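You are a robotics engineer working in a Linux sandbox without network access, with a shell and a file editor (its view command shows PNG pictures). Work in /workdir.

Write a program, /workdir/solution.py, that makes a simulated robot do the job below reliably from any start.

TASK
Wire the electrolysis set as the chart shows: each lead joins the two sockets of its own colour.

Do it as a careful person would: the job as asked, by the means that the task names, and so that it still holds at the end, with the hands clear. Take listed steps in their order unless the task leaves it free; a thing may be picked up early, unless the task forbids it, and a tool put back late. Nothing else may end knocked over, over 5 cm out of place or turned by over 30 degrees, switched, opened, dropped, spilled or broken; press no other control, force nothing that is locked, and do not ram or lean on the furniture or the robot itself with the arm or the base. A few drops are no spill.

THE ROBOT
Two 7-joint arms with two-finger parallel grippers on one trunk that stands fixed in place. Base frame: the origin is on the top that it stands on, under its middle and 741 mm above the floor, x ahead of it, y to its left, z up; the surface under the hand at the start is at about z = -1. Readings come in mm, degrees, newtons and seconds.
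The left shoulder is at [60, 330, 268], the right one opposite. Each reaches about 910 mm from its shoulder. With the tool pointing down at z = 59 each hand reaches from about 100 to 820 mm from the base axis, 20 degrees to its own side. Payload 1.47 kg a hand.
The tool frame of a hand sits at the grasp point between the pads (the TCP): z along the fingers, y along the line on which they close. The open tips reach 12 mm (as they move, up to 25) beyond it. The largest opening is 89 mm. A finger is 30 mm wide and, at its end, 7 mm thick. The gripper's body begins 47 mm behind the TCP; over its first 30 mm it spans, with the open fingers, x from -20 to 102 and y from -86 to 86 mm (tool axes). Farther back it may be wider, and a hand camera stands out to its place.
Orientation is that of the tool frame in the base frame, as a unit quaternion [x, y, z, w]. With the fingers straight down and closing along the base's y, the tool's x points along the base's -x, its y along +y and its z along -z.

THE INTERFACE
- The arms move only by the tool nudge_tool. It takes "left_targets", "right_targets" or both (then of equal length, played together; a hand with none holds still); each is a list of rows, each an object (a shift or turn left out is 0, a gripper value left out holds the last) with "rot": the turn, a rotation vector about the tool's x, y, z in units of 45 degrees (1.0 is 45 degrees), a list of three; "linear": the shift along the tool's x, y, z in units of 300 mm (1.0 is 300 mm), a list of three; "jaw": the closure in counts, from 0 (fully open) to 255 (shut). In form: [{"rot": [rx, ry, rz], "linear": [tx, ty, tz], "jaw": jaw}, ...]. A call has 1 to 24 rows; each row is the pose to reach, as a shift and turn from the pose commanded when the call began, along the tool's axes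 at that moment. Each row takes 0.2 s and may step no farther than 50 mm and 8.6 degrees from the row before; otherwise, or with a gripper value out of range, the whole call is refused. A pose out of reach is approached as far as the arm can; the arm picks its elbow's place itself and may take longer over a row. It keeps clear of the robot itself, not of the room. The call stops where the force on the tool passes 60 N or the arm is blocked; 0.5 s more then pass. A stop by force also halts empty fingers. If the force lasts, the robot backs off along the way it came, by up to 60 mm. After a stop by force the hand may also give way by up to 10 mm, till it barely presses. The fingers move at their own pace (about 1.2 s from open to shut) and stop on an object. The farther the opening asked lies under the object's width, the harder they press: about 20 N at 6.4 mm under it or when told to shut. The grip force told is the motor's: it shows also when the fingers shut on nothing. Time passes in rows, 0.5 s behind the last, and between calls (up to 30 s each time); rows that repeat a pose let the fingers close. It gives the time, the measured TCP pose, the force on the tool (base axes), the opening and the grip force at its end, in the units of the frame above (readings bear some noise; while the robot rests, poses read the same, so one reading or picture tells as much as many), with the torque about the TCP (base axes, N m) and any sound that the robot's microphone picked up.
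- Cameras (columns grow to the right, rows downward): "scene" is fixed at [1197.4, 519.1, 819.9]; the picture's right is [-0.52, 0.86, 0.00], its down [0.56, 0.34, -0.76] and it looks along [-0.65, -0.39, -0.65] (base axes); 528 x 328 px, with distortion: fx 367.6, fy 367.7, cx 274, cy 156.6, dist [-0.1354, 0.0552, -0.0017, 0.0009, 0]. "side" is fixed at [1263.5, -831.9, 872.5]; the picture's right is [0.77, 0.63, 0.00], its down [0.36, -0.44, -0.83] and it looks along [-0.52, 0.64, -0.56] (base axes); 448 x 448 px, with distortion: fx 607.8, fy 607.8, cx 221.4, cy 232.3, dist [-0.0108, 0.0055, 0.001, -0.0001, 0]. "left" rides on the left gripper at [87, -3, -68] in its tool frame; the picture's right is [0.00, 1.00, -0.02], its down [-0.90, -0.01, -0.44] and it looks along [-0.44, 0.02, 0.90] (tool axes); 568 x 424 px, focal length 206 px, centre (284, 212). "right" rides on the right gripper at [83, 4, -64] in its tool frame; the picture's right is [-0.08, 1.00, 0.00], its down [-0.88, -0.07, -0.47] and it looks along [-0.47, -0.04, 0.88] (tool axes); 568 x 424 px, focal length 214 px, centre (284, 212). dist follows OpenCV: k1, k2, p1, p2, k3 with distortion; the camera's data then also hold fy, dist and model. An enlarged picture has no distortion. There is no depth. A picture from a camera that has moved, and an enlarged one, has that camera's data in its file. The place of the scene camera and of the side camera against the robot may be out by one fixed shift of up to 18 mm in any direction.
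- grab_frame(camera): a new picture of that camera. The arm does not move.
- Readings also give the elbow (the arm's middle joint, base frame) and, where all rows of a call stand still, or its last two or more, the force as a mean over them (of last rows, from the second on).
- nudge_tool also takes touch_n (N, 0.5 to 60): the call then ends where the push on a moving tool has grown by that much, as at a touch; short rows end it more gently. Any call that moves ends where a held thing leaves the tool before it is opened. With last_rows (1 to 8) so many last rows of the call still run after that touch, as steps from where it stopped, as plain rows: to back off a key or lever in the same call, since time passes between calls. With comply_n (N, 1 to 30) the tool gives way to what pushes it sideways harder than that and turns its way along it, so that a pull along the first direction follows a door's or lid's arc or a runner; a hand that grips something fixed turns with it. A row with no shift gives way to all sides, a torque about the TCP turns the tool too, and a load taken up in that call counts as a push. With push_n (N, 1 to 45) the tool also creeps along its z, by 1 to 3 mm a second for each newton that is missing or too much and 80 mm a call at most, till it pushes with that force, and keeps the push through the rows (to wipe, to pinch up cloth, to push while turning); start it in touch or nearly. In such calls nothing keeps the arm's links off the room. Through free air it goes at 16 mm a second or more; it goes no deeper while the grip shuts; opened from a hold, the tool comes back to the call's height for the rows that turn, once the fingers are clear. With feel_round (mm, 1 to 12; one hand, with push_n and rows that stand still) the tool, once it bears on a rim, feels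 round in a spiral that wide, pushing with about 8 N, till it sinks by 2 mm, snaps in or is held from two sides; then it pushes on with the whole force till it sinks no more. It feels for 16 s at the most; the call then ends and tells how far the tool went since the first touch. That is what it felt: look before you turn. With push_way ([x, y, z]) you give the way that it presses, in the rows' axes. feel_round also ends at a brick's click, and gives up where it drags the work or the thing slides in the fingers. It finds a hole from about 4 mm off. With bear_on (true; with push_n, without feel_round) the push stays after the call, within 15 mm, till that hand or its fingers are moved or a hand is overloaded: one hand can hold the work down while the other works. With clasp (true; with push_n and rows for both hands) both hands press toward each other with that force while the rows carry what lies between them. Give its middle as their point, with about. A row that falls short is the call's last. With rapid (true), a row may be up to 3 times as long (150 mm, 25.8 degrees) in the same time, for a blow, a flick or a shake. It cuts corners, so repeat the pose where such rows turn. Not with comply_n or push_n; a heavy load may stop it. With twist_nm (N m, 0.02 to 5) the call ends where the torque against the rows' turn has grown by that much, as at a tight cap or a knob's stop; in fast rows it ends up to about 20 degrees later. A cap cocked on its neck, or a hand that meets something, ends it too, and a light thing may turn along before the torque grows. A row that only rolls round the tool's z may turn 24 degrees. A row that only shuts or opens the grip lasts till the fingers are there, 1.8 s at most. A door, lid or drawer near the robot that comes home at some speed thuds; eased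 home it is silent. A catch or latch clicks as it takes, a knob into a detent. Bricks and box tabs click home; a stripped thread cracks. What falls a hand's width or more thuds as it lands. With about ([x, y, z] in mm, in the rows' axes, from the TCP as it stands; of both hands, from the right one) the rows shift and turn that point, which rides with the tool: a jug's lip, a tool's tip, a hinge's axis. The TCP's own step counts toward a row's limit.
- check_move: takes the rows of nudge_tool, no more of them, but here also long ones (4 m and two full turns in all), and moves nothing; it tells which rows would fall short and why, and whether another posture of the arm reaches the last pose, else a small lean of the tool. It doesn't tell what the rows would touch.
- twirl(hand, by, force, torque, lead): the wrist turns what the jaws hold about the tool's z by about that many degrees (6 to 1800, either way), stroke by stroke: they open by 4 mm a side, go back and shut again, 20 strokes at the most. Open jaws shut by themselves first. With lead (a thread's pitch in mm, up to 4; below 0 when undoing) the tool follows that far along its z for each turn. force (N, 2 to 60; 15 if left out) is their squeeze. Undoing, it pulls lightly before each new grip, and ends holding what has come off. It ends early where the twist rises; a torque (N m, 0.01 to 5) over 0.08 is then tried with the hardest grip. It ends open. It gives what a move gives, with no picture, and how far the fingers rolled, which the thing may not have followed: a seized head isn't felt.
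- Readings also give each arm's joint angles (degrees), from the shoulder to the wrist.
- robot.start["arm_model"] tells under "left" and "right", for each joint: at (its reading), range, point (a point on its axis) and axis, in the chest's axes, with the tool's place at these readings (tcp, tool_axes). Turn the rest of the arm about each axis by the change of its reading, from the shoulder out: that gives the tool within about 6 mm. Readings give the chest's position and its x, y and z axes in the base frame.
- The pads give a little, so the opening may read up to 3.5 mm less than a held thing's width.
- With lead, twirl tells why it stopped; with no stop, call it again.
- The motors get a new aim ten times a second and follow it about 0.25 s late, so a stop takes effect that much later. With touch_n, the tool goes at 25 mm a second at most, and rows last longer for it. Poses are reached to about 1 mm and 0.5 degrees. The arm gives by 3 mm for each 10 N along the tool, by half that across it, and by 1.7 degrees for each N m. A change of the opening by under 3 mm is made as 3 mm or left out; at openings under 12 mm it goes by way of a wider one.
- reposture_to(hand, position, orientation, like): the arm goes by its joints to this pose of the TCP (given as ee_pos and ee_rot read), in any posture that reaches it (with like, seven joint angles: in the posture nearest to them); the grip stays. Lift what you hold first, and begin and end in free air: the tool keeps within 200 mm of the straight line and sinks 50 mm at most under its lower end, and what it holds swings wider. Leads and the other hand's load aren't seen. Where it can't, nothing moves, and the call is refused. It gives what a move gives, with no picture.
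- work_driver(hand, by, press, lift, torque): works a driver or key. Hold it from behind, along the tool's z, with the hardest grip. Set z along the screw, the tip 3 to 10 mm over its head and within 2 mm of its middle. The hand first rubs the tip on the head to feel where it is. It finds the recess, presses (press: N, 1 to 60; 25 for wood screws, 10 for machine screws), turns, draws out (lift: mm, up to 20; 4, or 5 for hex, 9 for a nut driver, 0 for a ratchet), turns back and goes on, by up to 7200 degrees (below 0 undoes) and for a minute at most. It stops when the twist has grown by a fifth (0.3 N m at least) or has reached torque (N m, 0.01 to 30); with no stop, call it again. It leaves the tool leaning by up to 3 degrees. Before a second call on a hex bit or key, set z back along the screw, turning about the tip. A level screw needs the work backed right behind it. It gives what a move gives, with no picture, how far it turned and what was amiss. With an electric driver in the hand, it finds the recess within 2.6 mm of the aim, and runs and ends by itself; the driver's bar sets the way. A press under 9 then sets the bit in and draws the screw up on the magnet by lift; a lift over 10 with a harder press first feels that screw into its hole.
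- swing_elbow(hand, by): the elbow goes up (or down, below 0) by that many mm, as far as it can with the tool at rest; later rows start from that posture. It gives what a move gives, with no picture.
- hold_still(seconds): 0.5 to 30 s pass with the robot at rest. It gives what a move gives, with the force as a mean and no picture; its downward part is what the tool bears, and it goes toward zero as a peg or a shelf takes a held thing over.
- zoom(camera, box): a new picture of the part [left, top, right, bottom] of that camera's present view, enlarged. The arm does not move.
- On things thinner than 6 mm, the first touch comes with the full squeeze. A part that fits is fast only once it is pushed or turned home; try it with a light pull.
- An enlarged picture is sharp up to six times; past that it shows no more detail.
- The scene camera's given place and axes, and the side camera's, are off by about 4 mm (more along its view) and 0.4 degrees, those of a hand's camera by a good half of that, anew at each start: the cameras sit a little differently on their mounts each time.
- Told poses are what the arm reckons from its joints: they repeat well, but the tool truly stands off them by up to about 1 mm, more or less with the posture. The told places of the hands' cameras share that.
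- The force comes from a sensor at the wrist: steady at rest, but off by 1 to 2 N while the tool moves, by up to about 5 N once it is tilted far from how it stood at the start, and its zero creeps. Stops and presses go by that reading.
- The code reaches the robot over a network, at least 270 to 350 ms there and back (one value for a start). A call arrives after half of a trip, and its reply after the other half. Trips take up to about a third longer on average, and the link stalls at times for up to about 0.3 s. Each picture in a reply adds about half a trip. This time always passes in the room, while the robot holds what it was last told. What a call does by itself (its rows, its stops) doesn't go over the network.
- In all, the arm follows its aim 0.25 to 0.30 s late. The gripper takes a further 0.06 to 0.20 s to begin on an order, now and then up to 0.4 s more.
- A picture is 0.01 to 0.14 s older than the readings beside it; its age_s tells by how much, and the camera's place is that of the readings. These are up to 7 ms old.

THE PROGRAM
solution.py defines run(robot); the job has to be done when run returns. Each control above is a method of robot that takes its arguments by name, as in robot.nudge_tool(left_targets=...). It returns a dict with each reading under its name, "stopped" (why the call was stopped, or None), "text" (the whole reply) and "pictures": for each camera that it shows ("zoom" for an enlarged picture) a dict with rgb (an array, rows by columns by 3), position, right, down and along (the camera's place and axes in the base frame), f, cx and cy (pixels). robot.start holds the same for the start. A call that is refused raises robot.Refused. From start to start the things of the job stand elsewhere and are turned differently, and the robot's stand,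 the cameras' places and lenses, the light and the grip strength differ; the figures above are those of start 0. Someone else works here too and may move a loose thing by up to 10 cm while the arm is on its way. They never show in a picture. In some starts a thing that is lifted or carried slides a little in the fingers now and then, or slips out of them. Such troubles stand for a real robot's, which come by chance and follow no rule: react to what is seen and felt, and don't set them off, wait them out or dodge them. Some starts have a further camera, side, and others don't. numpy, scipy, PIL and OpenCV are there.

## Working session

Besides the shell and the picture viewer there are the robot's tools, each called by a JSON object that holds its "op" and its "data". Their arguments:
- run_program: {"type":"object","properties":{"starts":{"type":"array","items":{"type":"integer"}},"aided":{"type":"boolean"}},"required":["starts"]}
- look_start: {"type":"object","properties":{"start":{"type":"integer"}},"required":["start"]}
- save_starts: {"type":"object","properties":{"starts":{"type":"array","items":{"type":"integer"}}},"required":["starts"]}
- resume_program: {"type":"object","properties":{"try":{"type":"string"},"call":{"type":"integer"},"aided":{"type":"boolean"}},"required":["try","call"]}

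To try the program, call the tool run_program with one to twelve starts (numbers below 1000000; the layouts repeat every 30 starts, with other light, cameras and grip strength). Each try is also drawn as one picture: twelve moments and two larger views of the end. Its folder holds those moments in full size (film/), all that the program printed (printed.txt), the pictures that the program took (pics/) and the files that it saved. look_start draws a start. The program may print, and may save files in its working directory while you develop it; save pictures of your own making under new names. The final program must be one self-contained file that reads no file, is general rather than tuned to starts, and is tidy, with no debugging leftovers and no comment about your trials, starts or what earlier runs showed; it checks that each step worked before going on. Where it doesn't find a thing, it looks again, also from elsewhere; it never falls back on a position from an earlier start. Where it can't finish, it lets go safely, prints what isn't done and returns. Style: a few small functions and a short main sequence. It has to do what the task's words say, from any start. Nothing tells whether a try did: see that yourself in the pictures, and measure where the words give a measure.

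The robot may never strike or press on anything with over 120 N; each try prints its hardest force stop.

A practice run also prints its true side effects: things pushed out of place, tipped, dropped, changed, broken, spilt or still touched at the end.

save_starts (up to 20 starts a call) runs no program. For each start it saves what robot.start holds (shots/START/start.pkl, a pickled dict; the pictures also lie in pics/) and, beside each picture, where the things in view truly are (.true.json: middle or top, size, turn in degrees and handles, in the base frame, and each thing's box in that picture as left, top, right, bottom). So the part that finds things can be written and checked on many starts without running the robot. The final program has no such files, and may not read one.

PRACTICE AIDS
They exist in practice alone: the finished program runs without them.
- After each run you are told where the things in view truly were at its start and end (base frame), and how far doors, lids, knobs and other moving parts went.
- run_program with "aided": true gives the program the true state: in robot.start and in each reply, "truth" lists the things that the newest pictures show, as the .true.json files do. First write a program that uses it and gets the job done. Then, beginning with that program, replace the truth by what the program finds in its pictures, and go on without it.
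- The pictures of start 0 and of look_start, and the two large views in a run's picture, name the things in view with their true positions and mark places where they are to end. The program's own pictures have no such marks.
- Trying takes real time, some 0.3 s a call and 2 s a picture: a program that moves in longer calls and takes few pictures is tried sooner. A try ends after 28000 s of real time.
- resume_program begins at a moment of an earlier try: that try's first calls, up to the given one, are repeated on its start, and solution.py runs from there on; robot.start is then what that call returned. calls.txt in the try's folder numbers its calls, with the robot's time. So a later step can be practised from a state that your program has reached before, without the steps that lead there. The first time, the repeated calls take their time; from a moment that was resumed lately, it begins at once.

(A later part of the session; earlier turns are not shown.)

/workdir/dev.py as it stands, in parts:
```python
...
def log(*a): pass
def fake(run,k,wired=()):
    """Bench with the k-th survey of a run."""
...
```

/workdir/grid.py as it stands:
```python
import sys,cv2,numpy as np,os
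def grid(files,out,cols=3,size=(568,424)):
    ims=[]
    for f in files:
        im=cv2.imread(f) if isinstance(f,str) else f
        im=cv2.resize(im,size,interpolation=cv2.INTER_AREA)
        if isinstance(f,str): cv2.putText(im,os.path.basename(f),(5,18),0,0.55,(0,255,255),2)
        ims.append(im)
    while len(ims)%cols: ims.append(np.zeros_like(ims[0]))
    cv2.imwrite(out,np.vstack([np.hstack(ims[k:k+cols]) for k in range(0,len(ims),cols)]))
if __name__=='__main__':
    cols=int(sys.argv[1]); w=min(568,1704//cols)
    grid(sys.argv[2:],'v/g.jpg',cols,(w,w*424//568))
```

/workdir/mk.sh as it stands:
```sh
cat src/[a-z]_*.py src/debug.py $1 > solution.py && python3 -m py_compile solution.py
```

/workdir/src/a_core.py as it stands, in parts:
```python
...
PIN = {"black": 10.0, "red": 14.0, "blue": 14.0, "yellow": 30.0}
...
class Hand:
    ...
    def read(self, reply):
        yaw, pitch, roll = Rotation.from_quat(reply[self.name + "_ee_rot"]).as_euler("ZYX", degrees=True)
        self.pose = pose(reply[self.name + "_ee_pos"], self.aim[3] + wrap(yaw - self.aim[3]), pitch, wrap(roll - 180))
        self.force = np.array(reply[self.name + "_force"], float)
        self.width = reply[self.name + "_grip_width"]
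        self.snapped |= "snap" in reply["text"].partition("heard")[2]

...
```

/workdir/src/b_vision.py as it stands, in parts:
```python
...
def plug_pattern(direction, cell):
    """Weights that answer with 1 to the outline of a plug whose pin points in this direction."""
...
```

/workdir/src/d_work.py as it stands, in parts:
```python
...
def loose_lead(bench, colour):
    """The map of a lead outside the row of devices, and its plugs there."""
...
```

```bash
cd /workdir && cat src/b_vision.py src/c_bench.py
```

```text
def grid(origin, across, along, us, vs):
    """Points origin + u * across + v * along, one row for each u."""
    return origin + np.multiply.outer(us, across)[:, None] + np.multiply.outer(vs, along)[None]


def steepest(profiles, places):
    """Where each profile (a row) rises most steeply, and how steep it is there."""
    slope = ndimage.gaussian_filter1d(np.nan_to_num(np.gradient(profiles, axis=-1)), 3, axis=-1)
    return places[slope.argmax(-1)], slope.max(-1)


def meeting_point(starts, ways):
    across = [np.eye(3) - np.outer(w, w) / (w @ w) for w in ways]
    return np.linalg.solve(sum(across), sum(a @ s for a, s in zip(across, starts)))


def eye_from_pads(view, width):
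    """The camera's true place in the tool frame, from where it sees the far corners of the open pads."""
    corners, ways = [], []
    span, edge = np.arange(-14, 14, 0.1), np.arange(3, 16, 0.5)
    ahead = heading(180)
    for y in (-width / 2, width / 2):
        seen = corner = np.array([-PAD_FRONT, y, PAD_END])
        for inset in (8, 0):
            for out, other in ((UP, ahead), (ahead, UP)):
                light = view.sample(grid(seen, -other, out, edge + inset, span)).mean(-1)
                seen = seen + np.median(steepest(light, span)[0]) * out
        corners.append(corner)
        ways.append(seen - view.eye)
    return meeting_point(corners, ways)


def tint(rgb, colour):
    """How strongly each pixel shows this colour: about 0 for greys, over 0.3 on a lead or socket."""
    r, g, b = np.moveaxis(rgb, -1, 0)
    lead = {"red": r - g - np.abs(g - b), "yellow": np.minimum(r, g) - b, "blue": b - np.maximum(r, g)}[colour]
    return np.nan_to_num(lead / (rgb.max(-1) + 15))


def peaks(score, window, least):
    """Indices of the local maxima, the highest first."""
    found = np.argwhere((score == ndimage.maximum_filter(score, window)) & (score > least))
    return sorted(map(tuple, found), key=lambda at: -score[at])


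def spokes(yaw, count):
    """Unit vectors round a circle on an upright face that looks along yaw."""
    turn = np.linspace(0, 2 * np.pi, count, endpoint=False)[:, None]
    return np.cos(turn) * heading(yaw + 90) + np.sin(turn) * UP


def disc_image(view, colour):
    """High on a socket's disc, and lower on its light rim."""
    return -np.log(view.rgb.mean(-1) + 20) if colour == "black" else tint(view.rgb, colour)


def spot_sockets(view, colour, near, yaw, depth, width):
    """(score, place) of each upright disc of this colour, in a level area round near; the best first."""
    points = grid(near, heading(yaw), heading(yaw + 90), np.arange(-depth, depth), np.arange(-width, width))
    image, drops = disc_image(view, colour), []
    for way in spokes(yaw, 16):
        values = [view.sample(points + radius * way, image) for radius in (6.5, 8.5, 11.5, 12.3, 13.1, 14)]
        drops.append(np.nan_to_num(np.min(values[:2], 0) - np.min(values[2:], 0)))
    score = ndimage.gaussian_filter(np.sort(drops, 0)[1:8].mean(0), 0.7)
    found = []
    for at in peaks(score, 21, 0.05):
        disc = np.nanmedian(view.sample(points[at] + 7.5 * spokes(yaw, 16)[None])[0], 0)
        if colour == max(PIN, key=lambda c: 0.15 if c == "black" else tint(disc, c)):
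            found.append((score[at], points[at]))
    return found


def fit_socket(views, places, yaw):
    """A socket's centre, the way that it faces and its radius, from its rim in two pictures."""
    radii, eyes, rays = np.arange(8.5, 15, 0.05), [], []
    for view, place in zip(views, places):
        ways = spokes(yaw, 72)
        light = view.sample(place + ways[:, None] * radii[:, None], view.rgb.min(-1))
        rays += list(place + ways * steepest(light, radii)[0][:, None] - view.eye)
        eyes += [view.eye] * len(ways)
    eyes, rays = np.array(eyes), np.array(rays)

    def misses(guess):
        normal = heading(guess[3])
        hits = eyes + rays * ((guess[:3] - eyes) @ normal / (rays @ normal))[:, None]
        return np.linalg.norm(hits - guess[:3], axis=1) - guess[4]

    fit = least_squares(misses, [*np.mean(places, 0), yaw, 11.5], loss="cauchy", f_scale=0.15)
    return fit.x[:3], fit.x[3], fit.x[4], np.median(np.abs(fit.fun))


def lead_map(rgb, colour, cell):
    """From 0 to 1: how much each cell of a map of the table looks like this lead."""
    if colour != "black":
        return np.clip((tint(rgb, colour) - 0.08) / 0.17, 0, 1)
    light = np.nan_to_num(rgb.max(-1))
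    ground = ndimage.grey_closing(ndimage.gaussian_filter(light, 1 / cell), int(36 / cell))
    return np.clip((np.log((ground + 10) / (light + 10)) - 0.3) / 0.3, 0, 1) * (rgb.min(-1) > 0.6 * light - 5)


def plug_pattern(direction, cell):
    """Weights that answer with 1 to the outline of a plug whose pin points in this direction."""
    ticks = np.arange(-round(38 / cell), round(38 / cell) + 1) * cell
    offsets = grid(0, heading(0), heading(90), ticks, ticks)
    ahead, aside = offsets @ heading(direction), np.abs(offsets @ heading(direction + 90))

    def box(back, front, inner, outer):
        depth = np.min([ahead - back, front - ahead, aside - inner, outer - aside], 0)
        inside = np.clip(depth / cell + 0.5, 0, 1)
        return inside / inside.sum()

    return (0.3 * box(-13, 13, -1, 3) + 0.55 * box(-13, 13, 3, 7) + 0.15 * box(-30, -13, -1, 2.3)
            - 0.4 * box(-13, 13, 7.5, 11) - 0.4 * box(13.5, 19, -1, 8) - 0.3 * box(-26, -14, 5, 9))


def spot_plugs(lead, points, cell, allowed):
    """(score, middle of the body, direction of the pin) of each plug in a lead's map; the best first."""
    directions = np.arange(-180, 180, 8 * cell)
    scores = np.array([cv2.filter2D(lead.astype(np.float32), -1, plug_pattern(d, cell)) for d in directions])
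    best, which = scores.max(0), scores.argmax(0)
    return [(best[at], points[at], directions[which[at]]) for at in peaks(best, int(19 / cell), 0.5) if allowed[at]]


def patch(middle, depth, width, cell):
    """A level grid of points round a middle."""
    return grid(middle, heading(0), heading(90), np.arange(-depth, depth, cell), np.arange(-width, width, cell))


def finger_shift(view, width):
    """How far the nearer finger appears off its true place, seen from the side (tool frame)."""
    end = np.array([0, np.sign(view.eye[1]) * (width / 2 + 6), FINGER_END])
    span, ahead = np.arange(-7, 7, 0.1), heading(180)

    def edge(origin, out, other, places):
        light = np.log(view.sample(grid(origin, other, out, places, span)).max(-1) + 20)
        return np.median(steepest(light, span)[0]) * out

    sides = [edge(end + 16 * way, way, -UP, np.arange(4, 30)) for way in (ahead, -ahead)]
    return edge(end, UP, ahead, np.arange(-9, 10)) + np.mean(sides, 0)


def plug_outline(colour):
    """Points on a plug's outline, as (behind its shoulder, off its axis): lengthwise edges, crosswise edges."""
    pin, radius = PIN[colour], PIN_RADIUS[colour]
    behind = np.arange(2 - pin, 43, 0.5)
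    half = np.interp(behind, [-0.1, 0, 26, 26.1, 36, 36.1], [radius, 7.3, 7.3, 5, 2.9, 2.1])
    face = [(0, r) for r in np.arange(radius + 0.5, 7, 0.25)] + [(-pin, r) for r in np.arange(0, 1, 0.15)]
    return [np.vstack([edge, edge * [1, -1]]) for edge in (np.column_stack([behind, half]), np.array(face))]


def fit_held_plug(view, colour):
    """The held plug's shoulder and its pitch, from a side view in the tool frame; also how well they fit."""
    cell = 0.2
    points = grid(0, heading(0), UP, np.arange(-70, 40, cell), np.arange(-10, 50, cell))
    image = ndimage.gaussian_filter(np.log(np.nan_to_num(view.sample(points)) + 20), (1, 1, 0))
    hidden = (np.abs(points[..., 0]) < 17.5) & (points[..., 2] < FINGER_END + 5)
    edges = []
    for axis in (1, 0):
        edge = np.sqrt(np.abs(np.gradient(image, cell, axis=axis)).max(-1))
        edges.append(np.where(hidden, 0, edge - 0.3).astype(np.float32))
    possible = (np.abs(points[..., 0] + 20) < 12) & (np.abs(points[..., 2] - 18) < 10)
    fits = []
    for pitch in np.arange(-24, 25):
        score, turn = 0, np.array([heading(pitch)[:2], heading(pitch + 90)[:2]])
        for edge, outline in zip(edges, plug_outline(colour)):
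            pattern = np.zeros((441, 241), np.float32)
            np.add.at(pattern, tuple(np.round(outline @ turn / cell + [220, 120]).astype(int).T), 1)
            score = score + cv2.filter2D(edge, -1, pattern, borderType=cv2.BORDER_CONSTANT) * possible
        fits.append((score.max(), points.reshape(-1, 3)[score.argmax()], pitch))
    return max(fits, key=lambda fit: fit[0])


def hole_offset(view, place, yaw):
    """How far the thin bright ring round a socket's hole lies off this place, and how clear it is."""
    ticks = np.arange(-10, 10.01, 0.1)
    points = grid(place, UP, heading(yaw + 90), ticks, ticks)
    light = np.log(np.nan_to_num(view.sample(points)).min(-1) + 20)
    thin = np.minimum(ndimage.white_tophat(ndimage.gaussian_filter(light, 1), 13), 0.25)
    distance = np.linalg.norm(points - place, axis=-1)
    rings = [np.abs(distance - radius) < 0.2 for radius in np.arange(2.3, 4.8, 0.15)]
    score = np.max([cv2.filter2D(thin, -1, ring / ring.sum()) for ring in rings], 0) * (distance < 5)
    return points.reshape(-1, 3)[score.argmax()] - place, score.max()


def inner_distance(mask):
    """How far each cell of a map lies inside the mask."""
    return ndimage.distance_transform_edt(np.pad(mask, 1))[1:-1, 1:-1] * CELL


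def hull(mask):
    corners = cv2.convexHull(cv2.findNonZero(mask.astype(np.uint8)))
    return cv2.fillConvexPoly(np.zeros(mask.shape, np.uint8), corners, 1) > 0


class Socket:
    def __init__(self, colour, place, yaw):
        self.colour, self.place, self.yaw = colour, place, yaw
        self.radius, self.wired, self.home = DISC_RADIUS, False, False

    def at(self, out=0.0, left=0.0, up=0.0):
        return self.place + out * heading(self.yaw) + left * heading(self.yaw + 90) + up * UP


def apart(places, other):
    """Distance seen from above."""
    return np.linalg.norm((places - other)[..., :2], axis=-1)


def best_two(rated):
    chosen = []
    for score, place in sorted(rated, key=lambda item: -item[0]):
        if score > 0.1 and all(apart(place, other) > 50 for other in chosen):
            chosen.append(place)
    if len(chosen) < 2:
        raise Trouble("not all sockets were found")
    return chosen[:2]


class Bench:
    """The two hands and what they know of the table."""

    def __init__(self, robot):
        self.hands = [Hand(robot, "left"), Hand(robot, "right")]
        self.table, self.sockets = -5.0, []

    def other(self, hand):
        return self.hands[hand is self.hands[0]]

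    def withdraw(self, hands, shift=(0, 0)):
        """Lifts the hands and takes them to where they overlook the table."""
        routes = {}
        for hand in hands:
            goal = pose([535 + shift[0], 260 * hand.side - 30 + shift[1], 310], 0, -8)
            if np.abs(goal - hand.aim).max() > 5:
                routes[hand] = [shifted(hand.aim, max(0, self.table + 190 - hand.aim[2]) * UP), goal]
        travel(routes)

    def make_room(self, hand, place):
        """Takes the idle hand out of the way of this one."""
        idle = self.other(hand)
        lack = 290 - (idle.aim[1] - place[1]) * idle.side
        if lack > 0:
            idle.move(shifted(idle.aim, [0, (lack + 20) * idle.side, 0]))

    def survey(self, shift=(0, 0)):
        """Maps the table from above with both hands' cameras."""
        self.withdraw(self.hands, shift)
        self.points = patch(np.array([590, -20, self.table + 7]), 230, 640, CELL)
        maps = []
        for hand in self.hands:
            seen = hand.look(hand.pose[:3] + [165, 0, -310], 1.3).sample(self.points)
            cast = np.nanmedian(seen / (seen.mean(-1, keepdims=True) + 0.1), (0, 1))
            hand.cast = hand.cast * cast
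            maps.append(seen / cast / np.nanmedian(seen) * 160)
        left = np.isnan(maps[1]) | (np.isfinite(maps[0]) & (self.points[..., 1:2] > shift[1] - 30))
        self.map = np.nan_to_num(np.where(left, *maps))
        smooth = cv2.medianBlur(self.map.astype(np.float32), 3)
        bare = (smooth.min(-1) > 85) & (smooth.min(-1) > 0.85 * smooth.max(-1))
        self.room = inner_distance(bare)
        self.inside = inner_distance(hull(self.room > 15)) + 15 * hull(self.room > 15)

    def clearance(self, places):
        """How far places lie outside the row of devices, seen from above."""
        first, last = self.sockets[0].place, self.sockets[-1].place
        along = (last - first) / np.linalg.norm(last - first)
        beyond = np.abs((places - (first + last) / 2) @ along) - apart(last, first) / 2 - 38
        return np.maximum((places - first) @ np.cross(along, UP), beyond)

    def free_spot(self, hands, near, room, allowed=True):
        """A bare place on the table that these hands reach."""
        merit = np.minimum(self.room, room) - 0.1 * apart(self.points, near) + 200 * allowed
        merit += sum(1000 * hand.reaches(self.points + [25, 0, 0]) for hand in hands)
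        return np.array([*self.points.reshape(-1, 3)[merit.argmax(), :2], self.table])

    def calibrate(self):
        """Finds each camera's true place from the pads, and the table's height by touch."""
        for hand in self.hands:
            spot, yaw = self.free_spot([hand], np.array([600, 0, 0]), 100), 70 * hand.side
            self.make_room(hand, spot)
            hand.go(pose(spot + 170 * UP, yaw), pose(spot + 35 * UP, yaw), width=89)
            view = hand.look(hand.pose[:3] - 12 * UP, 2).in_tool_frame(hand.pose)
            error = eye_from_pads(view, hand.width) - view.eye
            if np.linalg.norm(error) < 15:
                hand.eye_error = hand.eye_error + error
            if not hand.move(pose(spot - 10 * UP, yaw), step=3, touch_n=3):
                self.table = hand.pose[2] - OPEN_FINGER_END
            log('calibrated', error, self.table)
            self.withdraw([hand])

    def find_sockets(self, x):
        """The two sockets of each colour, seen from this far ahead. They lie in one row."""
        seen = {colour: [] for colour in PIN}
        for ys in ((280, -90), (90, -280)):
            travel({hand: [pose([x, y, self.table + 200], 0, 12)] for hand, y in zip(self.hands, ys)})
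            for hand, y in zip(self.hands, ys):
                near = np.array([465, y, self.table + SOCKET_HEIGHT])
                view = hand.look(near, 2)
                for colour in PIN:
                    seen[colour] += spot_sockets(view, colour, near, 0, 130, 190)
        row = np.array(best_two(seen["yellow"]) + best_two(seen["blue"]))
        line, self.sockets = np.polyfit(row[:, 1], row[:, 0], 1), []
        for colour in PIN:
            rated = [(score - 0.005 * abs(p[0] - np.polyval(line, p[1])), p) for score, p in seen[colour]]
            self.sockets += [Socket(colour, p, -np.degrees(np.arctan(line[0]))) for p in best_two(rated)]
        self.sockets.sort(key=lambda socket: socket.place[1])
        log('sockets', *[f'{s.colour[:3]}{s.place[:2].round()}' for s in self.sockets])

    def measure(self, hand, socket):
        """Measures a socket closely from two sides."""
        views, places = [], []
        self.make_room(hand, socket.place)
        way_in = [pose(socket.at(70, 55 * hand.side, 130), socket.yaw, 15)]
        for left in (55 * hand.side, -20 * hand.side):
            hand.go(*way_in, pose(socket.at(55, left, 40), socket.yaw, 18), width=89)
            way_in = []
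            views.append(hand.look(socket.place, 3.5))
            found = spot_sockets(views[-1], socket.colour, socket.place, socket.yaw, 30, 30)
            if not found or found[0][0] < 0.12:
                self.seek(hand, socket)
                raise Trouble(f"a {socket.colour} socket was not in its place")
            places.append(found[0][1])
        socket.place, socket.yaw, socket.radius, miss = fit_socket(views, places, socket.yaw)
        log('socket', socket.place, socket.yaw, socket.radius, miss, found[0][0])

    def seek(self, hand, socket):
        """Looks from farther off for a socket that has moved."""
        hand.move(pose(socket.at(110, 0, 160), socket.yaw, 12))
        others = np.array([s.place for s in self.sockets if s is not socket])
        found = spot_sockets(hand.look(socket.place, 1.8), socket.colour, socket.place, socket.yaw, 110, 110)
        rated = [(score - 0.001 * apart(p, socket.place), p) for score, p in found if apart(others, p).min() > 30]
        if rated:
            socket.place = max(rated, key=lambda item: item[0])[1]
```

```bash
cd /workdir && cat src/d_work.py; cat dev.py t6.py t7.py t8.py
```

```text
class Plug:
    """A plug on the table: clutter is what lies in the fingers' way, curl the side that its cable bends to."""

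    def __init__(self, bench, lead, score, place, direction):
        self.score, self.place, self.direction = score, place, direction
        ahead, aside = ((bench.points - place) @ heading(direction + turn) for turn in (0, -90))
        fingers = (np.abs(ahead + 8) < 17) & (np.abs(np.abs(aside) - 15) < 4.5)
        self.clutter = np.mean(bench.room[fingers] == 0) + max(0, 0.75 - score)
        cable = (lead > 0.5) & (apart(bench.points, place) < 220) & (bench.inside > 0)
        self.curl = np.arctan2(aside[cable].sum(), np.abs(ahead[cable].sum()))


def loose_lead(bench, colour):
    """The map of a lead outside the row of devices, and its plugs there."""
    lead = lead_map(bench.map, colour, CELL) * (bench.clearance(bench.points) > 0)
    on_table = ndimage.distance_transform_edt(bench.inside == 0) * CELL < 25
    found = spot_plugs(lead, bench.points, CELL, on_table & (bench.clearance(bench.points) > 6))
    wired = [socket.at(12) for socket in bench.sockets if socket.wired]
    found = [plug for plug in found if all(apart(plug[1], place) > 25 for place in wired)]
    return lead, [Plug(bench, lead, *plug) for plug in found[:2]]


def wrist_yaw(hand, place, yaw):
    """The nearest yaw that the wrist can take at this place."""
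    middle = np.degrees(np.arctan2(place[1] - 330 * hand.side, place[0] - 60)) + 8 * (hand.side - 1)
    return middle + np.clip(wrap(yaw - middle), -160, 160)


def hover(bench, hand, place, yaw, width):
    bench.make_room(hand, place)
    above = pose([*place[:2], bench.table + 125], wrist_yaw(hand, place, yaw))
    hand.go(shifted(hand.aim, max(0, above[2] - hand.aim[2]) * UP), shifted(above, 35 * UP), above, width=width)


def pinch(bench, hand, place, yaw):
    """Lowers the fingers till they touch, and shuts them just above that."""
    grasp = pose([*place[:2], bench.table + FINGER_END], wrist_yaw(hand, place, yaw))
    hand.go(shifted(grasp, 60 * UP), shifted(grasp, 20 * UP))
    hand.move(shifted(grasp, -6 * UP), step=2.5, touch_n=3)
    gap = hand.pose[2] - grasp[2]
    grasp[2] = hand.pose[2] + 1
    hand.move(grasp, grasp, grasp, grasp, grasp, width=0)
    log('pinch', hand.name, hand.pose, 'gap', gap, 'width', hand.width)


def let_go(hand):
    hand.move(hand.aim, hand.aim, hand.aim, shifted(hand.aim, 30 * UP), step=10, width=22)


def pick(bench, hand, colour, plug):
    """Takes a plug by its body, the pin pointing away from the hand's camera."""
    hover(bench, hand, plug.place, plug.direction + 180, 22)
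    points = patch(plug.place, 70, 70, 0.5)
    lead = lead_map(hand.look(plug.place, 3).sample(points), colour, 0.5)
    found = spot_plugs(lead, points, 0.5, apart(points, plug.place) < 12)
    if not found:
        raise Trouble(f"the {colour} plug was not in its place")
    log('fine', *found[0])
    _, place, direction = found[0]
    pinch(bench, hand, place - 10.5 * heading(direction), direction + 180)
    if hand.width > 15.5:
        hand.grip(22)
        hand.move(shifted(hand.aim, 3.5 * UP))
        hand.grip(0)
    if not 11.5 < hand.width < 15.5:
        let_go(hand)
        raise Trouble(f"the {colour} plug could not be gripped")


def carry(bench, hand, goal):
    bench.make_room(hand, goal)
    hand.go(shifted(hand.aim, max(0, bench.table + 65 - hand.aim[2]) * UP), goal, step=22)
    if hand.width < 2:
        raise Trouble("a lead slipped out of the fingers")


def lay_down(bench, hand, spot, yaw):
    goal = pose(spot + (FINGER_END + 3) * UP, yaw)
    carry(bench, hand, shifted(goal, 45 * UP))
    hand.move(goal, step=5, touch_n=4)
    let_go(hand)


def inspect(hand, viewer, colour):
    """The held plug's tip in the tool frame and its pitch, as the other hand sees them from the side."""
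    yaw, aside = hand.aim[3], np.array([0, viewer.side, 0])
    spot = hand.aim[:3] + 190 * heading(yaw + 90 * viewer.side) + 5 * UP
    while not viewer.reaches(spot + 45 * aside) and apart(spot, hand.aim[:3]) < 400:
        spot += 10 * heading(yaw + 90 * viewer.side)
    station = pose(spot, yaw + 90 * viewer.side, 20)
    viewer.go(shifted(station, 50 * aside + 90 * UP), station, width=70)
    view = viewer.look(hand.pose[:3] + axes(hand.pose).apply([-15, 0, 15]), 6).in_tool_frame(hand.pose)
    shift = finger_shift(view, hand.width)
    view.eye -= shift
    score, shoulder, pitch = fit_held_plug(view, colour)
    hand.look(hand.pose[:3] + axes(hand.pose).apply([-15, 0, 20]), 4)
    log('held', shift, score, shoulder, pitch)
    if not (-30 < shoulder[0] < -17.8 and shoulder[2] < 24.5 and -12 <= pitch <= 6):
        raise Trouble(f"the {colour} plug sat badly in the fingers")
    return shoulder - PIN[colour] * heading(pitch)[[0, 2, 1]], max(-pitch, -3)


def back_up(bench, hand, socket):
    """Sets the shut fingers against the back of the socket's device, so that it cannot slide."""
    on_unit, out = 2 <= bench.sockets.index(socket) <= 5, heading(socket.yaw)
    depth = DEVICE_DEPTH * socket.radius / DISC_RADIUS
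    station = pose(socket.at(-depth - 21, -6 * hand.side, 14 if on_unit else 5), socket.yaw - 90 * hand.side, -35)
    station[:3] -= axes(station).apply([0, 0, FINGER_END])
    turning = pose(socket.at(20, 250 * hand.side, 190), station[3] + 30 * hand.side)
    hand.go(shifted(hand.aim, [0, 50 * hand.side, 90]), turning, shifted(station, 140 * UP + 25 * out),
            shifted(station, 35 * UP), width=0)
    if not hand.move(station, step=5, touch_n=4):
        log('landed', (hand.pose - station)[2])
        if hand.pose[2] > station[2] + 10:
            raise Trouble("there was no room behind a device")
    hand.move(shifted(hand.aim, 16 * out), step=1, touch_n=1.8)
    log('backed', (hand.pose - station)[:3] @ out, (hand.pose - station)[2], hand.force)


def line_up(hand, socket, tip, pitch, offset):
    """Brings the pin before the hole; gives the pose in which its tip is at the hole's mouth."""
    mouth, out = pose(socket.at(0, *offset), socket.yaw, pitch), heading(socket.yaw)
    mouth[:3] -= axes(mouth).apply(tip)
    hand.go(shifted(mouth, 12 * out), step=15)
    if hand.width < 11.5:
        raise Trouble("a lead slipped out of the fingers")
    error, clarity = hole_offset(hand.look(socket.at(15), 3), socket.place, socket.yaw)
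    log('hole', error, clarity)
    if clarity > 0.17:
        mouth[:3] += error
    hand.move(hand.aim + 0.8 * (shifted(mouth, out) - hand.pose), step=5)
    return mouth


def push(hand, holder, socket, mouth):
    """Pushes in short steps till the plug snaps in or will not go on; gives the depth that it got to.

    The arms give under load, so the holder's aim is advanced to keep it in its place."""
    out, stand, rest = heading(socket.yaw), holder.pose.copy(), hand.force
    for _ in range(40):
        force, off, given = hand.force - rest, mouth - hand.pose, stand - holder.pose
        depth = (off - given)[:3] @ out
        log('push', force @ out, depth, off[:3] @ heading(socket.yaw + 90), off[2], force, holder.force, given[0], hand.width, hand.snapped)
        if hand.snapped or force @ out > (44 if depth > ENTERED else 12) or depth > PIN[socket.colour] + 8:
            break
        aside = 0.6 * off[:3] if force @ out < 1 else 0.15 * force
        goal = shifted(hand.aim, np.clip(aside - aside @ out * out, -1, 1) - (4 if depth > ENTERED else 2.5) * out)
        goal[3:] += 0.7 * off[3:]
        if not travel({hand: [goal, goal], holder: [holder.aim + 0.85 * given]}, step=2.2):
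            break
    socket.place = socket.place - (stand - holder.pose)[:3] @ out * out
    travel({h: [h.pose.copy()] for h in (hand, holder)}, step=8)
    log('eased', hand.force - rest, (mouth - hand.pose)[:3] @ heading(socket.yaw + 90), (mouth - hand.pose)[2], holder.force)
    return depth


def enter(hand, holder, socket, tip, pitch):
    """Gets the pin into the hole, trying round the aim if it meets the rim."""
    for offset in ((0, 0), (0, 1.5), (0, -1.5), (1.3, 0), (-1.3, 0)):
        mouth = line_up(hand, socket, tip, pitch, offset)
        if push(hand, holder, socket, mouth) > ENTERED or hand.snapped:
            return mouth
        if not hand.move(shifted(hand.aim, 7 * heading(socket.yaw)), step=1.5, touch_n=2.5):
            return shifted(hand.pose, 2 * ENTERED * heading(socket.yaw))
    raise Trouble(f"the {socket.colour} plug did not find its hole")


def plug_in(bench, hand, socket):
    holder, out = bench.other(hand), heading(socket.yaw)
    waiting = pose(socket.at(100, 0, 45), socket.yaw, 10)
    carry(bench, hand, waiting)
    try:
        tip, pitch = inspect(hand, holder, socket.colour)
        back_up(bench, holder, socket)
        hand.snapped = False
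        mouth = enter(hand, holder, socket, tip, pitch)
        for _ in range(2):
            if not hand.snapped and hand.width > 11.5:
                hand.grip(20)
                hand.move(shifted(hand.aim, 4 * out))
                hand.grip(0)
                mouth = shifted(mouth, 4 * out)
                push(hand, holder, socket, mouth)
        socket.wired, socket.home = hand.snapped or hand.width > 11.5, hand.snapped
        let_go(hand)
    finally:
        travel({hand: [waiting], holder: [shifted(holder.aim, -5 * out)]}, step=25)
        if not socket.wired:
            bench.withdraw([holder])


def slack(bench, colour):
    """The places on the table to which a lead's loose end can be taken."""
    allowed = bench.clearance(bench.points) > 95
    for socket in bench.sockets:
        if socket.colour == colour and socket.wired:
            allowed &= apart(bench.points, socket.place) < 270
    return allowed


def draw_out(bench, colour, lead, plugs):
    """Draws a lead into the open by its cable, where no plug of it can be taken."""
    anchors = [socket.place for socket in bench.sockets if socket.colour == colour and socket.wired]
    cable = (ndimage.gaussian_filter(lead, 1) > 0.55) & (bench.clearance(bench.points) > 60) & (bench.inside > 0)
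    cable &= np.any([hand.reaches(bench.points) for hand in bench.hands], 0)
    if not cable.any():
        raise Trouble(f"the {colour} lead was not found")
    merit = -400 * ndimage.uniform_filter((bench.room == 0) * 1.0, int(40 / CELL))
    merit -= apart(bench.points, plugs[0].place) if plugs else bench.inside
    merit += sum(np.minimum(apart(bench.points, anchor), 180) * 3 for anchor in anchors)
    place = bench.points[cable][merit[cable].argmax()]
    near = bench.points[cable & (apart(bench.points, place) < 15)]
    way = np.linalg.svd(near - near.mean(0))[2][0]
    hand = bench.hands[int(place[1] < 0)]
    yaw = np.degrees(np.arctan(way[1] / (way[0] + 1e-9)))
    allowed = slack(bench, colour) & (apart(bench.points, place) > 130)
    for anchor in anchors:
        allowed &= np.abs(apart(bench.points, anchor) - apart(place, anchor) + 20) < 20
    log('DRAW', colour, hand.name, place, yaw)
    hover(bench, hand, place, yaw, 30)
    pinch(bench, hand, place, yaw)
    lay_down(bench, hand, bench.free_spot([hand], place, 90, allowed), hand.aim[3])


def choose(bench, plugs, sockets, missed):
    """The best (plug, hand, socket, whether that hand can also push it in), or None."""
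    options = []
    for plug, hand, socket in itertools.product(plugs, bench.hands, sockets):
        if hand.reaches(plug.place - [10, 0, 0]) and bench.clearance(plug.place) > 50:
            own_side = (bench.sockets.index(socket) - 3.5) * hand.side
            direct = own_side > -2 and hand.reaches(socket.at(140, -15 * hand.side))
            cost = 3 * (not direct) + 5 * plug.clutter + apart(plug.place, socket.place) / 500
            cost -= (plug.place[1] + socket.place[1]) * hand.side / 1000
            if len(sockets) == 2:
                trails = 1 if plug.place[1] - socket.place[1] > 100 else -1
                cost -= np.clip(8 * trails * plug.curl, -1, 1)
            misses = sum(apart(plug.place, place) < 15 for place in missed)
            if misses < 2:
                options.append((cost + 4 * misses, (plug, hand, socket, direct)))
    return min(options, key=lambda option: option[0])[1] if options else None


def advance(bench, colour, sockets, missed):
    """One step of work on a lead: a plug goes into a socket, or to where the right hand for that reaches it."""
    lead, plugs = loose_lead(bench, colour)
    for p in plugs: log('plug', colour, p.score, p.place, p.direction, 'clutter', p.clutter, 'curl', p.curl)
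    choice = choose(bench, plugs[:len(sockets)], sockets, missed)
    if choice is None:
        return draw_out(bench, colour, lead, plugs)
    plug, hand, socket, direct = choice
    log('PLAN', colour, hand.name, bench.sockets.index(socket), plug.place, direct)
    if direct:
        bench.measure(hand, socket)
    missed.append(plug.place)
    pick(bench, hand, colour, plug)
    missed.clear()
    try:
        if direct:
            plug_in(bench, hand, socket)
    finally:
        if 2 < hand.width < 17:
            hands = [hand] if direct else bench.hands
            lay_down(bench, hand, bench.free_spot(hands, socket.at(130), 40, slack(bench, colour)), socket.yaw)


def wire(bench, colour):
    missed, shifts = [], itertools.cycle([(0, 70), (-30, -70), (0, 0)])
    shift = (0, 0)
    for _ in range(STEPS):
        sockets = [socket for socket in bench.sockets if socket.colour == colour and not socket.wired]
        if not sockets or DB['t'] > LIMIT:
            return
        try:
            bench.survey(shift)
            advance(bench, colour, sockets, missed)
            shift = (0, 0)
        except Trouble as trouble:
            log('TROUBLE', trouble)
            shift = next(shifts)


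def run(robot):
    bench = Bench(robot)
    travel({hand: [pose([480, 300 * hand.side, 300], hand.aim[3])] for hand in bench.hands})
    bench.survey()
    bench.calibrate()
    bench.find_sockets(590)
    for colour in PIN:
        wire(bench, colour)
    bench.survey()
    print(''.join('012'[int(s.wired) + s.home] for s in bench.sockets))
STEPS, LIMIT, ENTERED = 6, 750, 3.5
import pickle,glob,numpy as np,cv2,os
np.set_printoptions(precision=2,suppress=True,linewidth=170)
for f in sorted(glob.glob('src/[a-z]_*.py')): exec(compile(open(f).read(),f,'exec'))
def P(d): return Picture(dict(d,position=d['eye'],right=d['frame'][:,0],down=d['frame'][:,1],along=d['frame'][:,2]),d.get('cast',1))
def data(pat='012_*'): return {f.split('start')[1].split('/')[0]:pickle.load(open(f,'rb')) for f in sorted(glob.glob(f'runs/{pat}/data.pkl'))}
def u8(a): return np.nan_to_num(a).clip(0,255).astype(np.uint8)
def views(folder):
    out=[]
    with open(glob.glob(f'runs/{folder}/views.pkl')[0],'rb') as f:
        while True:
            try: d=pickle.load(f)
            except EOFError: return out
            d['rgb']=cv2.imdecode(d.pop('png'),1); out.append(d)
def V(d): return P(d)
def log(*a): pass
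def fake(run,k,wired=()):
    """Bench with the k-th survey of a run."""
    import re
    W=[d for d in views(run) if d['tag']=='survey']; k%=len(W)//2
    b=Bench.__new__(Bench); b.withdraw=lambda *a:0; b.hands=[]
    txt=open(f'runs/{run}/log.txt').read()
    m=re.findall(r'calibrated .*\] (\S+)',txt); b.table=float(m[-1]) if m else -3
    for d,s in zip(W[2*k:2*k+2],(1,-1)):
        h=Hand.__new__(Hand); h.side=s; h.name=d['hand']; h.pose=h.aim=d['pose']; h.cast=np.ones(3); h.look=lambda *a,d=d:V(d); b.hands.append(h)
    b.sockets=[Socket({c[:3]:c for c in PIN}[c],np.array([float(x),float(y),b.table+43]),0) for c,x,y in re.findall(r'(\w\w\w)\[ *(\S+) +(\S+) *\]',''.join(l for l in txt.split('\n') if ' sockets ' in l))]
    for i in wired: b.sockets[i].wired=True
    b.survey((0,b.hands[0].pose[1]-230)); return b
from dev import *
from grid import grid as G
import sys
W=views(sys.argv[1]); ims=[]
for i,d in enumerate(W):
    if d['tag'] in sys.argv[3:] or str(i) in sys.argv[3:]:
        im=d['rgb'][::-1,::-1,::-1].copy(); cv2.putText(im,f"{i} {d['tag']} {d['t']:.0f}",(5,30),0,1,(0,255,255),2); ims.append(im)
c=int(sys.argv[2]); w=min(568,1680//c)
G(ims,'v/g.jpg',c,(w,w*424//568))
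from dev import *
from grid import grid as G
import sys
ims=[]
for a in sys.argv[2:]:
    run,*sel=a.split(':')
    W=[d for d in views(run) if d['tag']=='survey']
    pts=patch(np.array([590,-20,2]),230,620,1.25)
    for k in ([int(v) for v in sel[0].split(',')] if sel else range(len(W)//2)):
        k%=len(W)//2
        m=[V(d).sample(pts) for d in W[2*k:2*k+2]]; m=[x/np.nanmedian(x)*170 for x in m]
        im=u8(np.where(np.isnan(m[1])|(np.isfinite(m[0])&(pts[...,1:2]>-30)),*m))[...,::-1].copy()
        cv2.putText(im,f"{run[9:]}:{k} t{W[2*k]['t']:.0f}",(5,355),0,1,(0,255,255),2); ims.append(im)
c=int(sys.argv[1]); w=min(992,1560//c)
G(ims,'v/g.jpg',c,(w,w*368//992))
from dev import *
import sys,re,time
ims=[]
for run in sys.argv[1:]:
    W=views(run);col={};c=0
    for l in open(f'runs/{run}/log.txt'):
        w=l.split()
        if w[1]=='PLAN': c=w[2]
        if w[1]=='view': col[int(w[2])]=c
    for i,d in enumerate(W):
        if d['tag']=='inspect' and d['width']>20:
            o=d['poses']['left' if d['hand']=='right' else 'right']
            v=V(d).in_tool_frame(o); sh=finger_shift(v,13.3); v.eye=v.eye-sh
            t=time.time();s,p,a=fit_held_plug(v,col[i])
            print(run[9:],i,col[i],sh,'%.1f'%s,p,a,'%.1fs'%(time.time()-t))
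            im=u8(1.4*v.sample(grid(0,UP,heading(0),np.arange(2,36,1/6),np.arange(-55,30,1/6))))[...,::-1].copy()
            for q in np.vstack(plug_outline(col[i]))[::2]@np.array([heading(a)[:2],heading(a+90)[:2]])+p[[0,2]]: cv2.circle(im,(int(round((q[0]+55)*6)),int(round((q[1]-2)*6))),0,(0,255,0))
            cv2.putText(im,f"{run[9:]}:{i}",(5,25),0,.8,(0,255,255),2);ims.append(im)
while len(ims)%3: ims.append(0*ims[0])
cv2.imwrite('v/a.png',np.vstack([np.hstack(ims[k:k+3]) for k in range(0,len(ims),3)]))
```

```bash
cd /workdir && python3 - <<'E'
import re
s=open('src/b_vision.py').read()
s=s.replace("""    return np.clip((np.log((ground + 10) / (light + 10)) - 0.3) / 0.3, 0, 1) * (rgb.min(-1) > 0.6 * light - 5)""",
"""    grey = (rgb.min(-1) > 0.6 * light - 5) & (light > 0)
    return np.clip((np.log((ground + 10) / (light + 10)) - 0.3) / 0.3, 0, 1) * grey""")
s=s.replace("""    scores = np.array([cv2.filter2D(lead.astype(np.float32), -1, plug_pattern(d, cell)) for d in directions])""",
"""    scores = np.array([cv2.filter2D(lead.astype(np.float32), -1, plug_pattern(d, cell), borderType=cv2.BORDER_CONSTANT)
                       for d in directions])""")
s=s.replace("int(19 / cell), 0.5)","int(19 / cell), 0.55)")
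open('src/b_vision.py','w').write(s)
E
cat > t10.py <<'E'
from dev import *
import sys
for a in sys.argv[1:]:
    run,k,*w=a.split(':'); b=fake(run,int(k),[int(c) for c in (w[0] if w else '')])
    for c in PIN:
        lead,pl=loose_lead(b,c); print(a,c,[(round(float(p.score),2),p.place[:2].round().tolist(),round(float(p.clutter),2)) for p in pl])
E
python3 t10.py 014_start0:0 014_start0:2:2 014_start3:1 013_start8:0; sh mk.sh
```

```text
Traceback (most recent call last):
  File "/workdir/t10.py", line 6, in <module>
    lead,pl=loose_lead(b,c); print(a,c,[(round(float(p.score),2),p.place[:2].round().tolist(),round(float(p.clutter),2)) for p in pl])
            ~~~~~~~~~~^^^^^
  File "src/d_work.py", line 17, in loose_lead
    lead = lead_map(bench.map, colour, CELL) * (bench.clearance(bench.points) > 0)
                                                ~~~~~~~~~~~~~~~^^^^^^^^^^^^^^
  File "src/c_bench.py", line 72, in clearance
    first, last = self.sockets[0].place, self.sockets[-1].place
                  ~~~~~~~~~~~~^^^
IndexError: list index out of range
```

```bash
cd /workdir && grep -n "socket" runs/014_start0/log.txt | head -12 | cut -c1-200; ls runs | tail -8; nproc; free -g | head -2
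```

```text
7:   47 view 4 find_sockets left
8:   51 view 5 find_sockets left
9:   56 view 6 find_sockets right
10:   60 view 7 find_sockets right
18:   70 socket [446.1   1.7  41.6] -5.54 11.19 0.06
60:  162 socket [480.6 340.2  41.5] -5.76 11.15 0.1
92:  256 socket [455.2  93.6  41.4] -5.35 11.16 0.15
133:  376 socket [460.2 139.6  41.9] -5.39 11.14 0.11
164:  468 socket [456.3 141.7  41.6] -4.31 11.17 0.07
224:  578 socket [450.5 145.6  41.4] -3.18 11.18 0.11
336:  687 socket [ 426.  -198.1   41.2] -6.34 11.06 0.1
429:  786 socket [444.1  55.6  41.3] -2.57 11.06 0.12
012_start27
012_start28
012_start6
013_start0
013_start3
013_start8
014_start0
014_start3
2
               total        used        free      shared  buff/cache   available
Mem:               3           0           3           0           0           3
```

```bash
cd /workdir && sed -i 's/^STEPS, LIMIT, ENTERED = .*/STEPS, LIMIT, ENTERED = 6, 1000, 3.5/' src/d_work.py && sh mk.sh
```

```text
(no output)
```

{"op": "run_program", "data": {"starts": [0,1,3,4], "aided": true}}

```text
start 0: the program ran to its end; ended at 794 s after 384 calls; force stops 0; side effects: none; picture: runs/015_start0/film.png
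truly, at the start (base frame, mm): red lead middle [619.0, 371.0, 4.0]; red plug middle [682.0, 286.0, 6.0], turned -153.0 degrees; red plug middle [645.0, 269.0, 6.0], turned 22.0 degrees; yellow lead middle [618.0, -232.0, 2.0]; yellow plug middle [657.0, -344.0, 6.0], turned -43.0 degrees; yellow plug middle [571.0, -344.0, 6.0], turned -141.0 degrees; blue lead middle [486.0, -237.0, 3.0]; blue plug middle [536.0, -317.0, 6.0], turned -173.0 degrees; blue plug middle [444.0, -362.0, 6.0], turned -15.0 degrees; black lead middle [579.0, 361.0, 2.0]; black plug middle [594.0, 258.0, 6.0], turned -52.0 degrees; black plug middle [554.0, 260.0, 6.0], turned -54.0 degrees; hand electrode middle [423.0, 239.0, 46.0], turned 84.0 degrees; battery block middle [390.0, -88.0, 40.0], turned 84.0 degrees; needle dock middle [434.0, 346.0, 68.0], turned 84.0 degrees; foot switch middle [380.0, -194.0, 40.0], turned 84.0 degrees
truly, at the end (base frame, mm): red lead middle [558.0, 209.0, 23.0]; red plug middle [468.0, 93.0, 41.0], turned 88.0 degrees; red plug middle [490.0, 339.0, 41.0], turned -100.0 degrees; yellow lead middle [518.0, -73.0, 24.0]; yellow plug middle [455.0, 48.0, 41.0], turned 85.0 degrees; yellow plug middle [429.0, -200.0, 41.0], turned 87.0 degrees; blue lead middle [563.0, 189.0, 23.0]; blue plug middle [480.0, 234.0, 41.0], turned 85.0 degrees; blue plug middle [472.0, 139.0, 41.0], turned -102.0 degrees; black lead middle [554.0, -61.0, 21.0]; black plug middle [452.0, -94.0, 41.0], turned -168.0 degrees; black plug middle [460.0, 1.0, 41.0], turned -99.0 degrees; hand electrode middle [422.0, 240.0, 46.0], turned 85.0 degrees; needle dock middle [431.0, 346.0, 69.0], turned 84.0 degrees; foot switch middle [378.0, -194.0, 40.0], turned 84.0 degrees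; electrolysis unit middle [406.0, 76.0, 51.0], turned 84.0 degrees
truly, parts that move: teal mailer right front ear turns from 90 (shut) to 0 (open) degrees: -0 at the start, -0 to -0 on the way, -0 at the end; teal mailer front wall turns from 90 (shut) to 0 (open) degrees: 0 at the start, 0 to 0 on the way, 0 at the end
22222222

start 1: the program ran to its end; ended at 782 s after 382 calls; force stops 0; side effects: epil unit tipped; epil battery tipped; epil unit was pushed out of place; epil yellow lead is still touched; epil black lead is still touched; picture: runs/015_start1/film.png
truly, at the start (base frame, mm): red lead middle [627.0, 286.0, 4.0]; red plug middle [698.0, 193.0, 5.0], turned 24.0 degrees; red plug middle [605.0, 177.0, 5.0], turned 6.0 degrees; yellow lead middle [711.0, -253.0, 0.0]; yellow plug middle [673.0, -366.0, 5.0], turned -29.0 degrees; yellow plug middle [654.0, -342.0, 5.0], turned -17.0 degrees; blue lead middle [564.0, -286.0, 2.0]; blue plug middle [610.0, -382.0, 5.0], turned -162.0 degrees; blue plug middle [560.0, -391.0, 5.0], turned -11.0 degrees; black lead middle [603.0, 345.0, 1.0]; black plug middle [610.0, 241.0, 5.0], turned -21.0 degrees; black plug middle [571.0, 246.0, 5.0], turned -51.0 degrees; hand electrode middle [441.0, 177.0, 45.0], turned 90.0 degrees; needle dock middle [442.0, 286.0, 68.0], turned 90.0 degrees; wiring chart middle [222.0, 148.0, 124.0], turned 83.0 degrees; battery block middle [441.0, -156.0, 40.0], turned 90.0 degrees
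truly, at the end (base frame, mm): red lead middle [516.0, 44.0, 86.0]; red plug middle [485.0, 219.0, 41.0], turned 56.0 degrees; red plug middle [513.0, -113.0, 113.0], turned -21.0 degrees; yellow lead middle [550.0, -306.0, 191.0]; yellow plug middle [516.0, -270.0, 251.0], turned -89.0 degrees; yellow plug middle [494.0, -297.0, 41.0], turned -105.0 degrees; blue lead middle [520.0, 24.0, 91.0]; blue plug middle [509.0, -67.0, 113.0], turned -167.0 degrees; blue plug middle [492.0, 154.0, 44.0], turned -105.0 degrees; black lead middle [525.0, -272.0, 239.0]; black plug middle [520.0, -208.0, 117.0], turned 0.0 degrees; black plug middle [523.0, -286.0, 178.0], turned -86.0 degrees; battery block middle [528.0, -285.0, 114.0], turned 4.0 degrees; foot switch middle [445.0, -280.0, 40.0], turned 71.0 degrees; needle dock middle [443.0, 261.0, 68.0], turned 46.0 degrees; hand electrode middle [435.0, 168.0, 46.0], turned 76.0 degrees
truly, parts that move: teal mailer front wall turns from 90 (shut) to 0 (open) degrees: 0 at the start, 0 to 0 on the way, 0 at the end
22202222

start 3: the program ran to its end; ended at 855 s after 446 calls; force stops 0; side effects: epil black lead b was dropped, not set down; picture: runs/015_start3/film.png
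truly, at the start (base frame, mm): red lead middle [656.0, 296.0, 0.0]; red plug middle [662.0, 192.0, 2.0], turned 13.0 degrees; red plug middle [688.0, 205.0, 2.0], turned 16.0 degrees; yellow lead middle [692.0, -270.0, -2.0]; yellow plug middle [694.0, -398.0, 2.0], turned -42.0 degrees; yellow plug middle [638.0, -359.0, 2.0], turned -33.0 degrees; blue lead middle [557.0, -253.0, -1.0]; blue plug middle [526.0, -354.0, 2.0], turned 154.0 degrees; blue plug middle [490.0, -335.0, 2.0], turned -29.0 degrees; black lead middle [574.0, 232.0, -2.0]; black plug middle [624.0, 136.0, 2.0], turned -104.0 degrees; black plug middle [553.0, 125.0, 2.0], turned -45.0 degrees; wiring chart middle [219.0, -91.0, 121.0], turned 85.0 degrees; battery block middle [416.0, -129.0, 35.0], turned 92.0 degrees; foot switch middle [419.0, -234.0, 36.0], turned 92.0 degrees; hand electrode middle [407.0, 195.0, 41.0], turned 92.0 degrees
truly, at the end (base frame, mm): red lead middle [525.0, 186.0, 24.0]; red plug middle [449.0, 304.0, 37.0], turned -89.0 degrees; red plug middle [456.0, 58.0, 37.0], turned -88.0 degrees; yellow lead middle [541.0, -104.0, 23.0]; yellow plug middle [450.0, 12.0, 37.0], turned 91.0 degrees; yellow plug middle [466.0, -234.0, 37.0], turned -98.0 degrees; blue lead middle [558.0, 152.0, 18.0]; blue plug middle [455.0, 103.0, 37.0], turned 93.0 degrees; blue plug middle [459.0, 197.0, 37.0], turned -94.0 degrees; black lead middle [576.0, -26.0, 10.0]; black plug middle [462.0, -33.0, 36.0], turned -144.0 degrees; black plug middle [555.0, -96.0, 4.0], turned 18.0 degrees; foot switch middle [415.0, -235.0, 36.0], turned 91.0 degrees; hand electrode middle [400.0, 195.0, 41.0], turned 92.0 degrees; needle dock middle [390.0, 302.0, 63.0], turned 93.0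 degrees; battery block middle [414.0, -129.0, 35.0], turned 92.0 degrees
20222222

start 4: the program ran to its end; ended at 810 s after 402 calls; force stops 0; side effects: none; picture: runs/015_start4/film.png
truly, at the start (base frame, mm): red lead middle [607.0, 281.0, -3.0]; red plug middle [668.0, 180.0, 0.0], turned -165.0 degrees; red plug middle [572.0, 177.0, 0.0], turned 5.0 degrees; yellow lead middle [756.0, -311.0, -6.0]; yellow plug middle [738.0, -420.0, 0.0], turned 144.0 degrees; yellow plug middle [680.0, -402.0, -1.0], turned 152.0 degrees; blue lead middle [604.0, -326.0, -3.0]; blue plug middle [633.0, -427.0, 0.0], turned -174.0 degrees; blue plug middle [593.0, -430.0, 0.0], turned 3.0 degrees; black lead middle [669.0, 190.0, -2.0]; black plug middle [666.0, 86.0, 0.0], turned -19.0 degrees; black plug middle [626.0, 94.0, 0.0], turned -13.0 degrees; needle dock middle [430.0, 244.0, 61.0], turned 92.0 degrees; hand electrode middle [433.0, 139.0, 38.0], turned 92.0 degrees; battery block middle [441.0, -185.0, 33.0], turned 92.0 degrees; wiring chart middle [220.0, 48.0, 119.0], turned 94.0 degrees
truly, at the end (base frame, mm): red lead middle [565.0, 126.0, 15.0]; red plug middle [488.0, 2.0, 34.0], turned 96.0 degrees; red plug middle [484.0, 245.0, 34.0], turned 158.0 degrees; yellow lead middle [569.0, -158.0, 19.0]; yellow plug middle [483.0, -44.0, 34.0], turned -87.0 degrees; yellow plug middle [490.0, -288.0, 34.0], turned 92.0 degrees; blue lead middle [573.0, 104.0, 17.0]; blue plug middle [488.0, 141.0, 34.0], turned 94.0 degrees; blue plug middle [486.0, 47.0, 34.0], turned -91.0 degrees; black lead middle [606.0, -155.0, 11.0]; black plug middle [499.0, -183.0, 34.0], turned 117.0 degrees; black plug middle [522.0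, -77.0, 2.0], turned 9.0 degrees; foot switch middle [440.0, -290.0, 33.0], turned 91.0 degrees; needle dock middle [427.0, 244.0, 61.0], turned 91.0 degrees; battery block middle [440.0, -185.0, 33.0], turned 92.0 degrees; hand electrode middle [431.0, 139.0, 38.0], turned 92.0 degrees
22022222
```

```bash
cd /workdir; cat > lg.sh <<'E'
# usage: sh lg.sh run [pattern]
grep -E "${2:-PLAN|TROUBLE|DRAW|>>|held|pinch|landed}" runs/$1/log.txt | cut -c1-${3:-150} | tr -s ' '
E
sh lg.sh 015_start1
```

```text
 50 PLAN black left 2 [610. 240. 4.9] True
 71 pinch left [609.9 248.4 28. 87.9 -0.1 0.2] gap 4.0 width 13.5
 79 held [-0.7 0. 0.9] 66.39 [-20.6 0. 22.8] 0
 122 PLAN black left 1 [557.5 213.8 4.9] False
 134 pinch left [563. 208. 27.6 -51.8 -0.1 0.1] gap 3.7 width 13.2
 148 DRAW black right [ 558.8 -413.8 4.9] 90.0
 161 pinch right [ 558.5 -414.3 23.9 90.3 -0.1 -0.4] gap 0.1 width 13.2
 172 PLAN black right 1 [ 575. -111.2 4.9] True
 188 pinch right [ 582.9 -106.4 24.2 24. -0.1 -0.2] gap 0.2 width 13.2
 194 held [ 0.3 -0. 0.1] 56.7 [-21. 0. 19.8] -6
 236 PLAN red left 7 [710. 166.2 4.9] True
 256 pinch left [ 705. 159.6 24.3 -132. 0.1 0. ] gap 0.4 width 13.5
 266 held [-0.2 0. 0.9] 72.17 [-21.2 0. 18.6] 0
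 311 PLAN red left 4 [670. -13.8 4.9] True
 333 pinch left [666.8 -2.9 24.2 107.7 -0. 0.2] gap 0.3 width 13.2
 341 held [-0.2 0. 1.4] 88.04 [-20.8 0. 18.4] 0
 383 PLAN blue right 5 [ 560. -473.8 4.9] False
 397 pinch right [ 558.8 -462.2 24.3 92.1 0. 0. ] gap 0.4 width 13.2
 415 PLAN blue left 6 [616.2 55. 4.9] True
 432 pinch left [625.5 59.2 26.9 12. 0. 0. ] gap 3.1 width 13.2
 438 held [ 0.2 -0. 0.6] 76.99 [-20.4 0. 22. ] -12
 483 PLAN blue right 5 [685. -76.2 4.9] False
 497 pinch right [680.1 -67.1 24.4 123.9 -0.1 -0.1] gap 0.3 width 13.2
 514 PLAN blue left 5 [677.5 52.5 4.9] True
 535 pinch left [674.9 62.7 23.5 112. -0.1 -0.1] gap 0.1 width 13.2
 543 held [-0.5 0. 0.8] 84.37 [-20.6 0. 19. ] 0
 586 PLAN yellow right 0 [ 656.2 -335. 4.9] True
 604 pinch right [ 658.7 -325.7 24.4 71.8 -0. -0.2] gap 0.5 width 13.5
 612 held [ 0. -0. 0.3] 89.53 [-20.2 0. 19. ] 0
 662 PLAN yellow right 3 [ 672.5 -375. 4.9] True
 682 pinch right [ 671.9 -364.6 24.6 88.1 0.1 -0.2] gap 0.4 width 13.2
 691 held [ 0.4 -0. -0. ] 100.25 [-19.6 0. 22.2] 24
 708 TROUBLE the yellow plug sat badly in the fingers
 711 PLAN yellow right 3 [552.5 -85. 4.9] True
 728 pinch right [561.3 -87.2 39.8 -12.2 0. 0.1] gap 15.6 width 0.0
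 730 TROUBLE the yellow plug could not be gripped
 734 PLAN yellow right 3 [546.2 -93.8 4.9] True
 753 pinch right [554.7 -95.4 37.2 -16. -0.4 0.2] gap 13.4 width 0.0
 756 TROUBLE the yellow plug could not be gripped
 759 DRAW yellow right [ 601.2 -105. 4.9] -13.99
 771 pinch right [ 601.2 -105.6 24. -13.9 0.2 0.1] gap 0.1 width 3.5
 775 TROUBLE the right hand did not get to its place
 777 TROUBLE the yellow lead was not found
```

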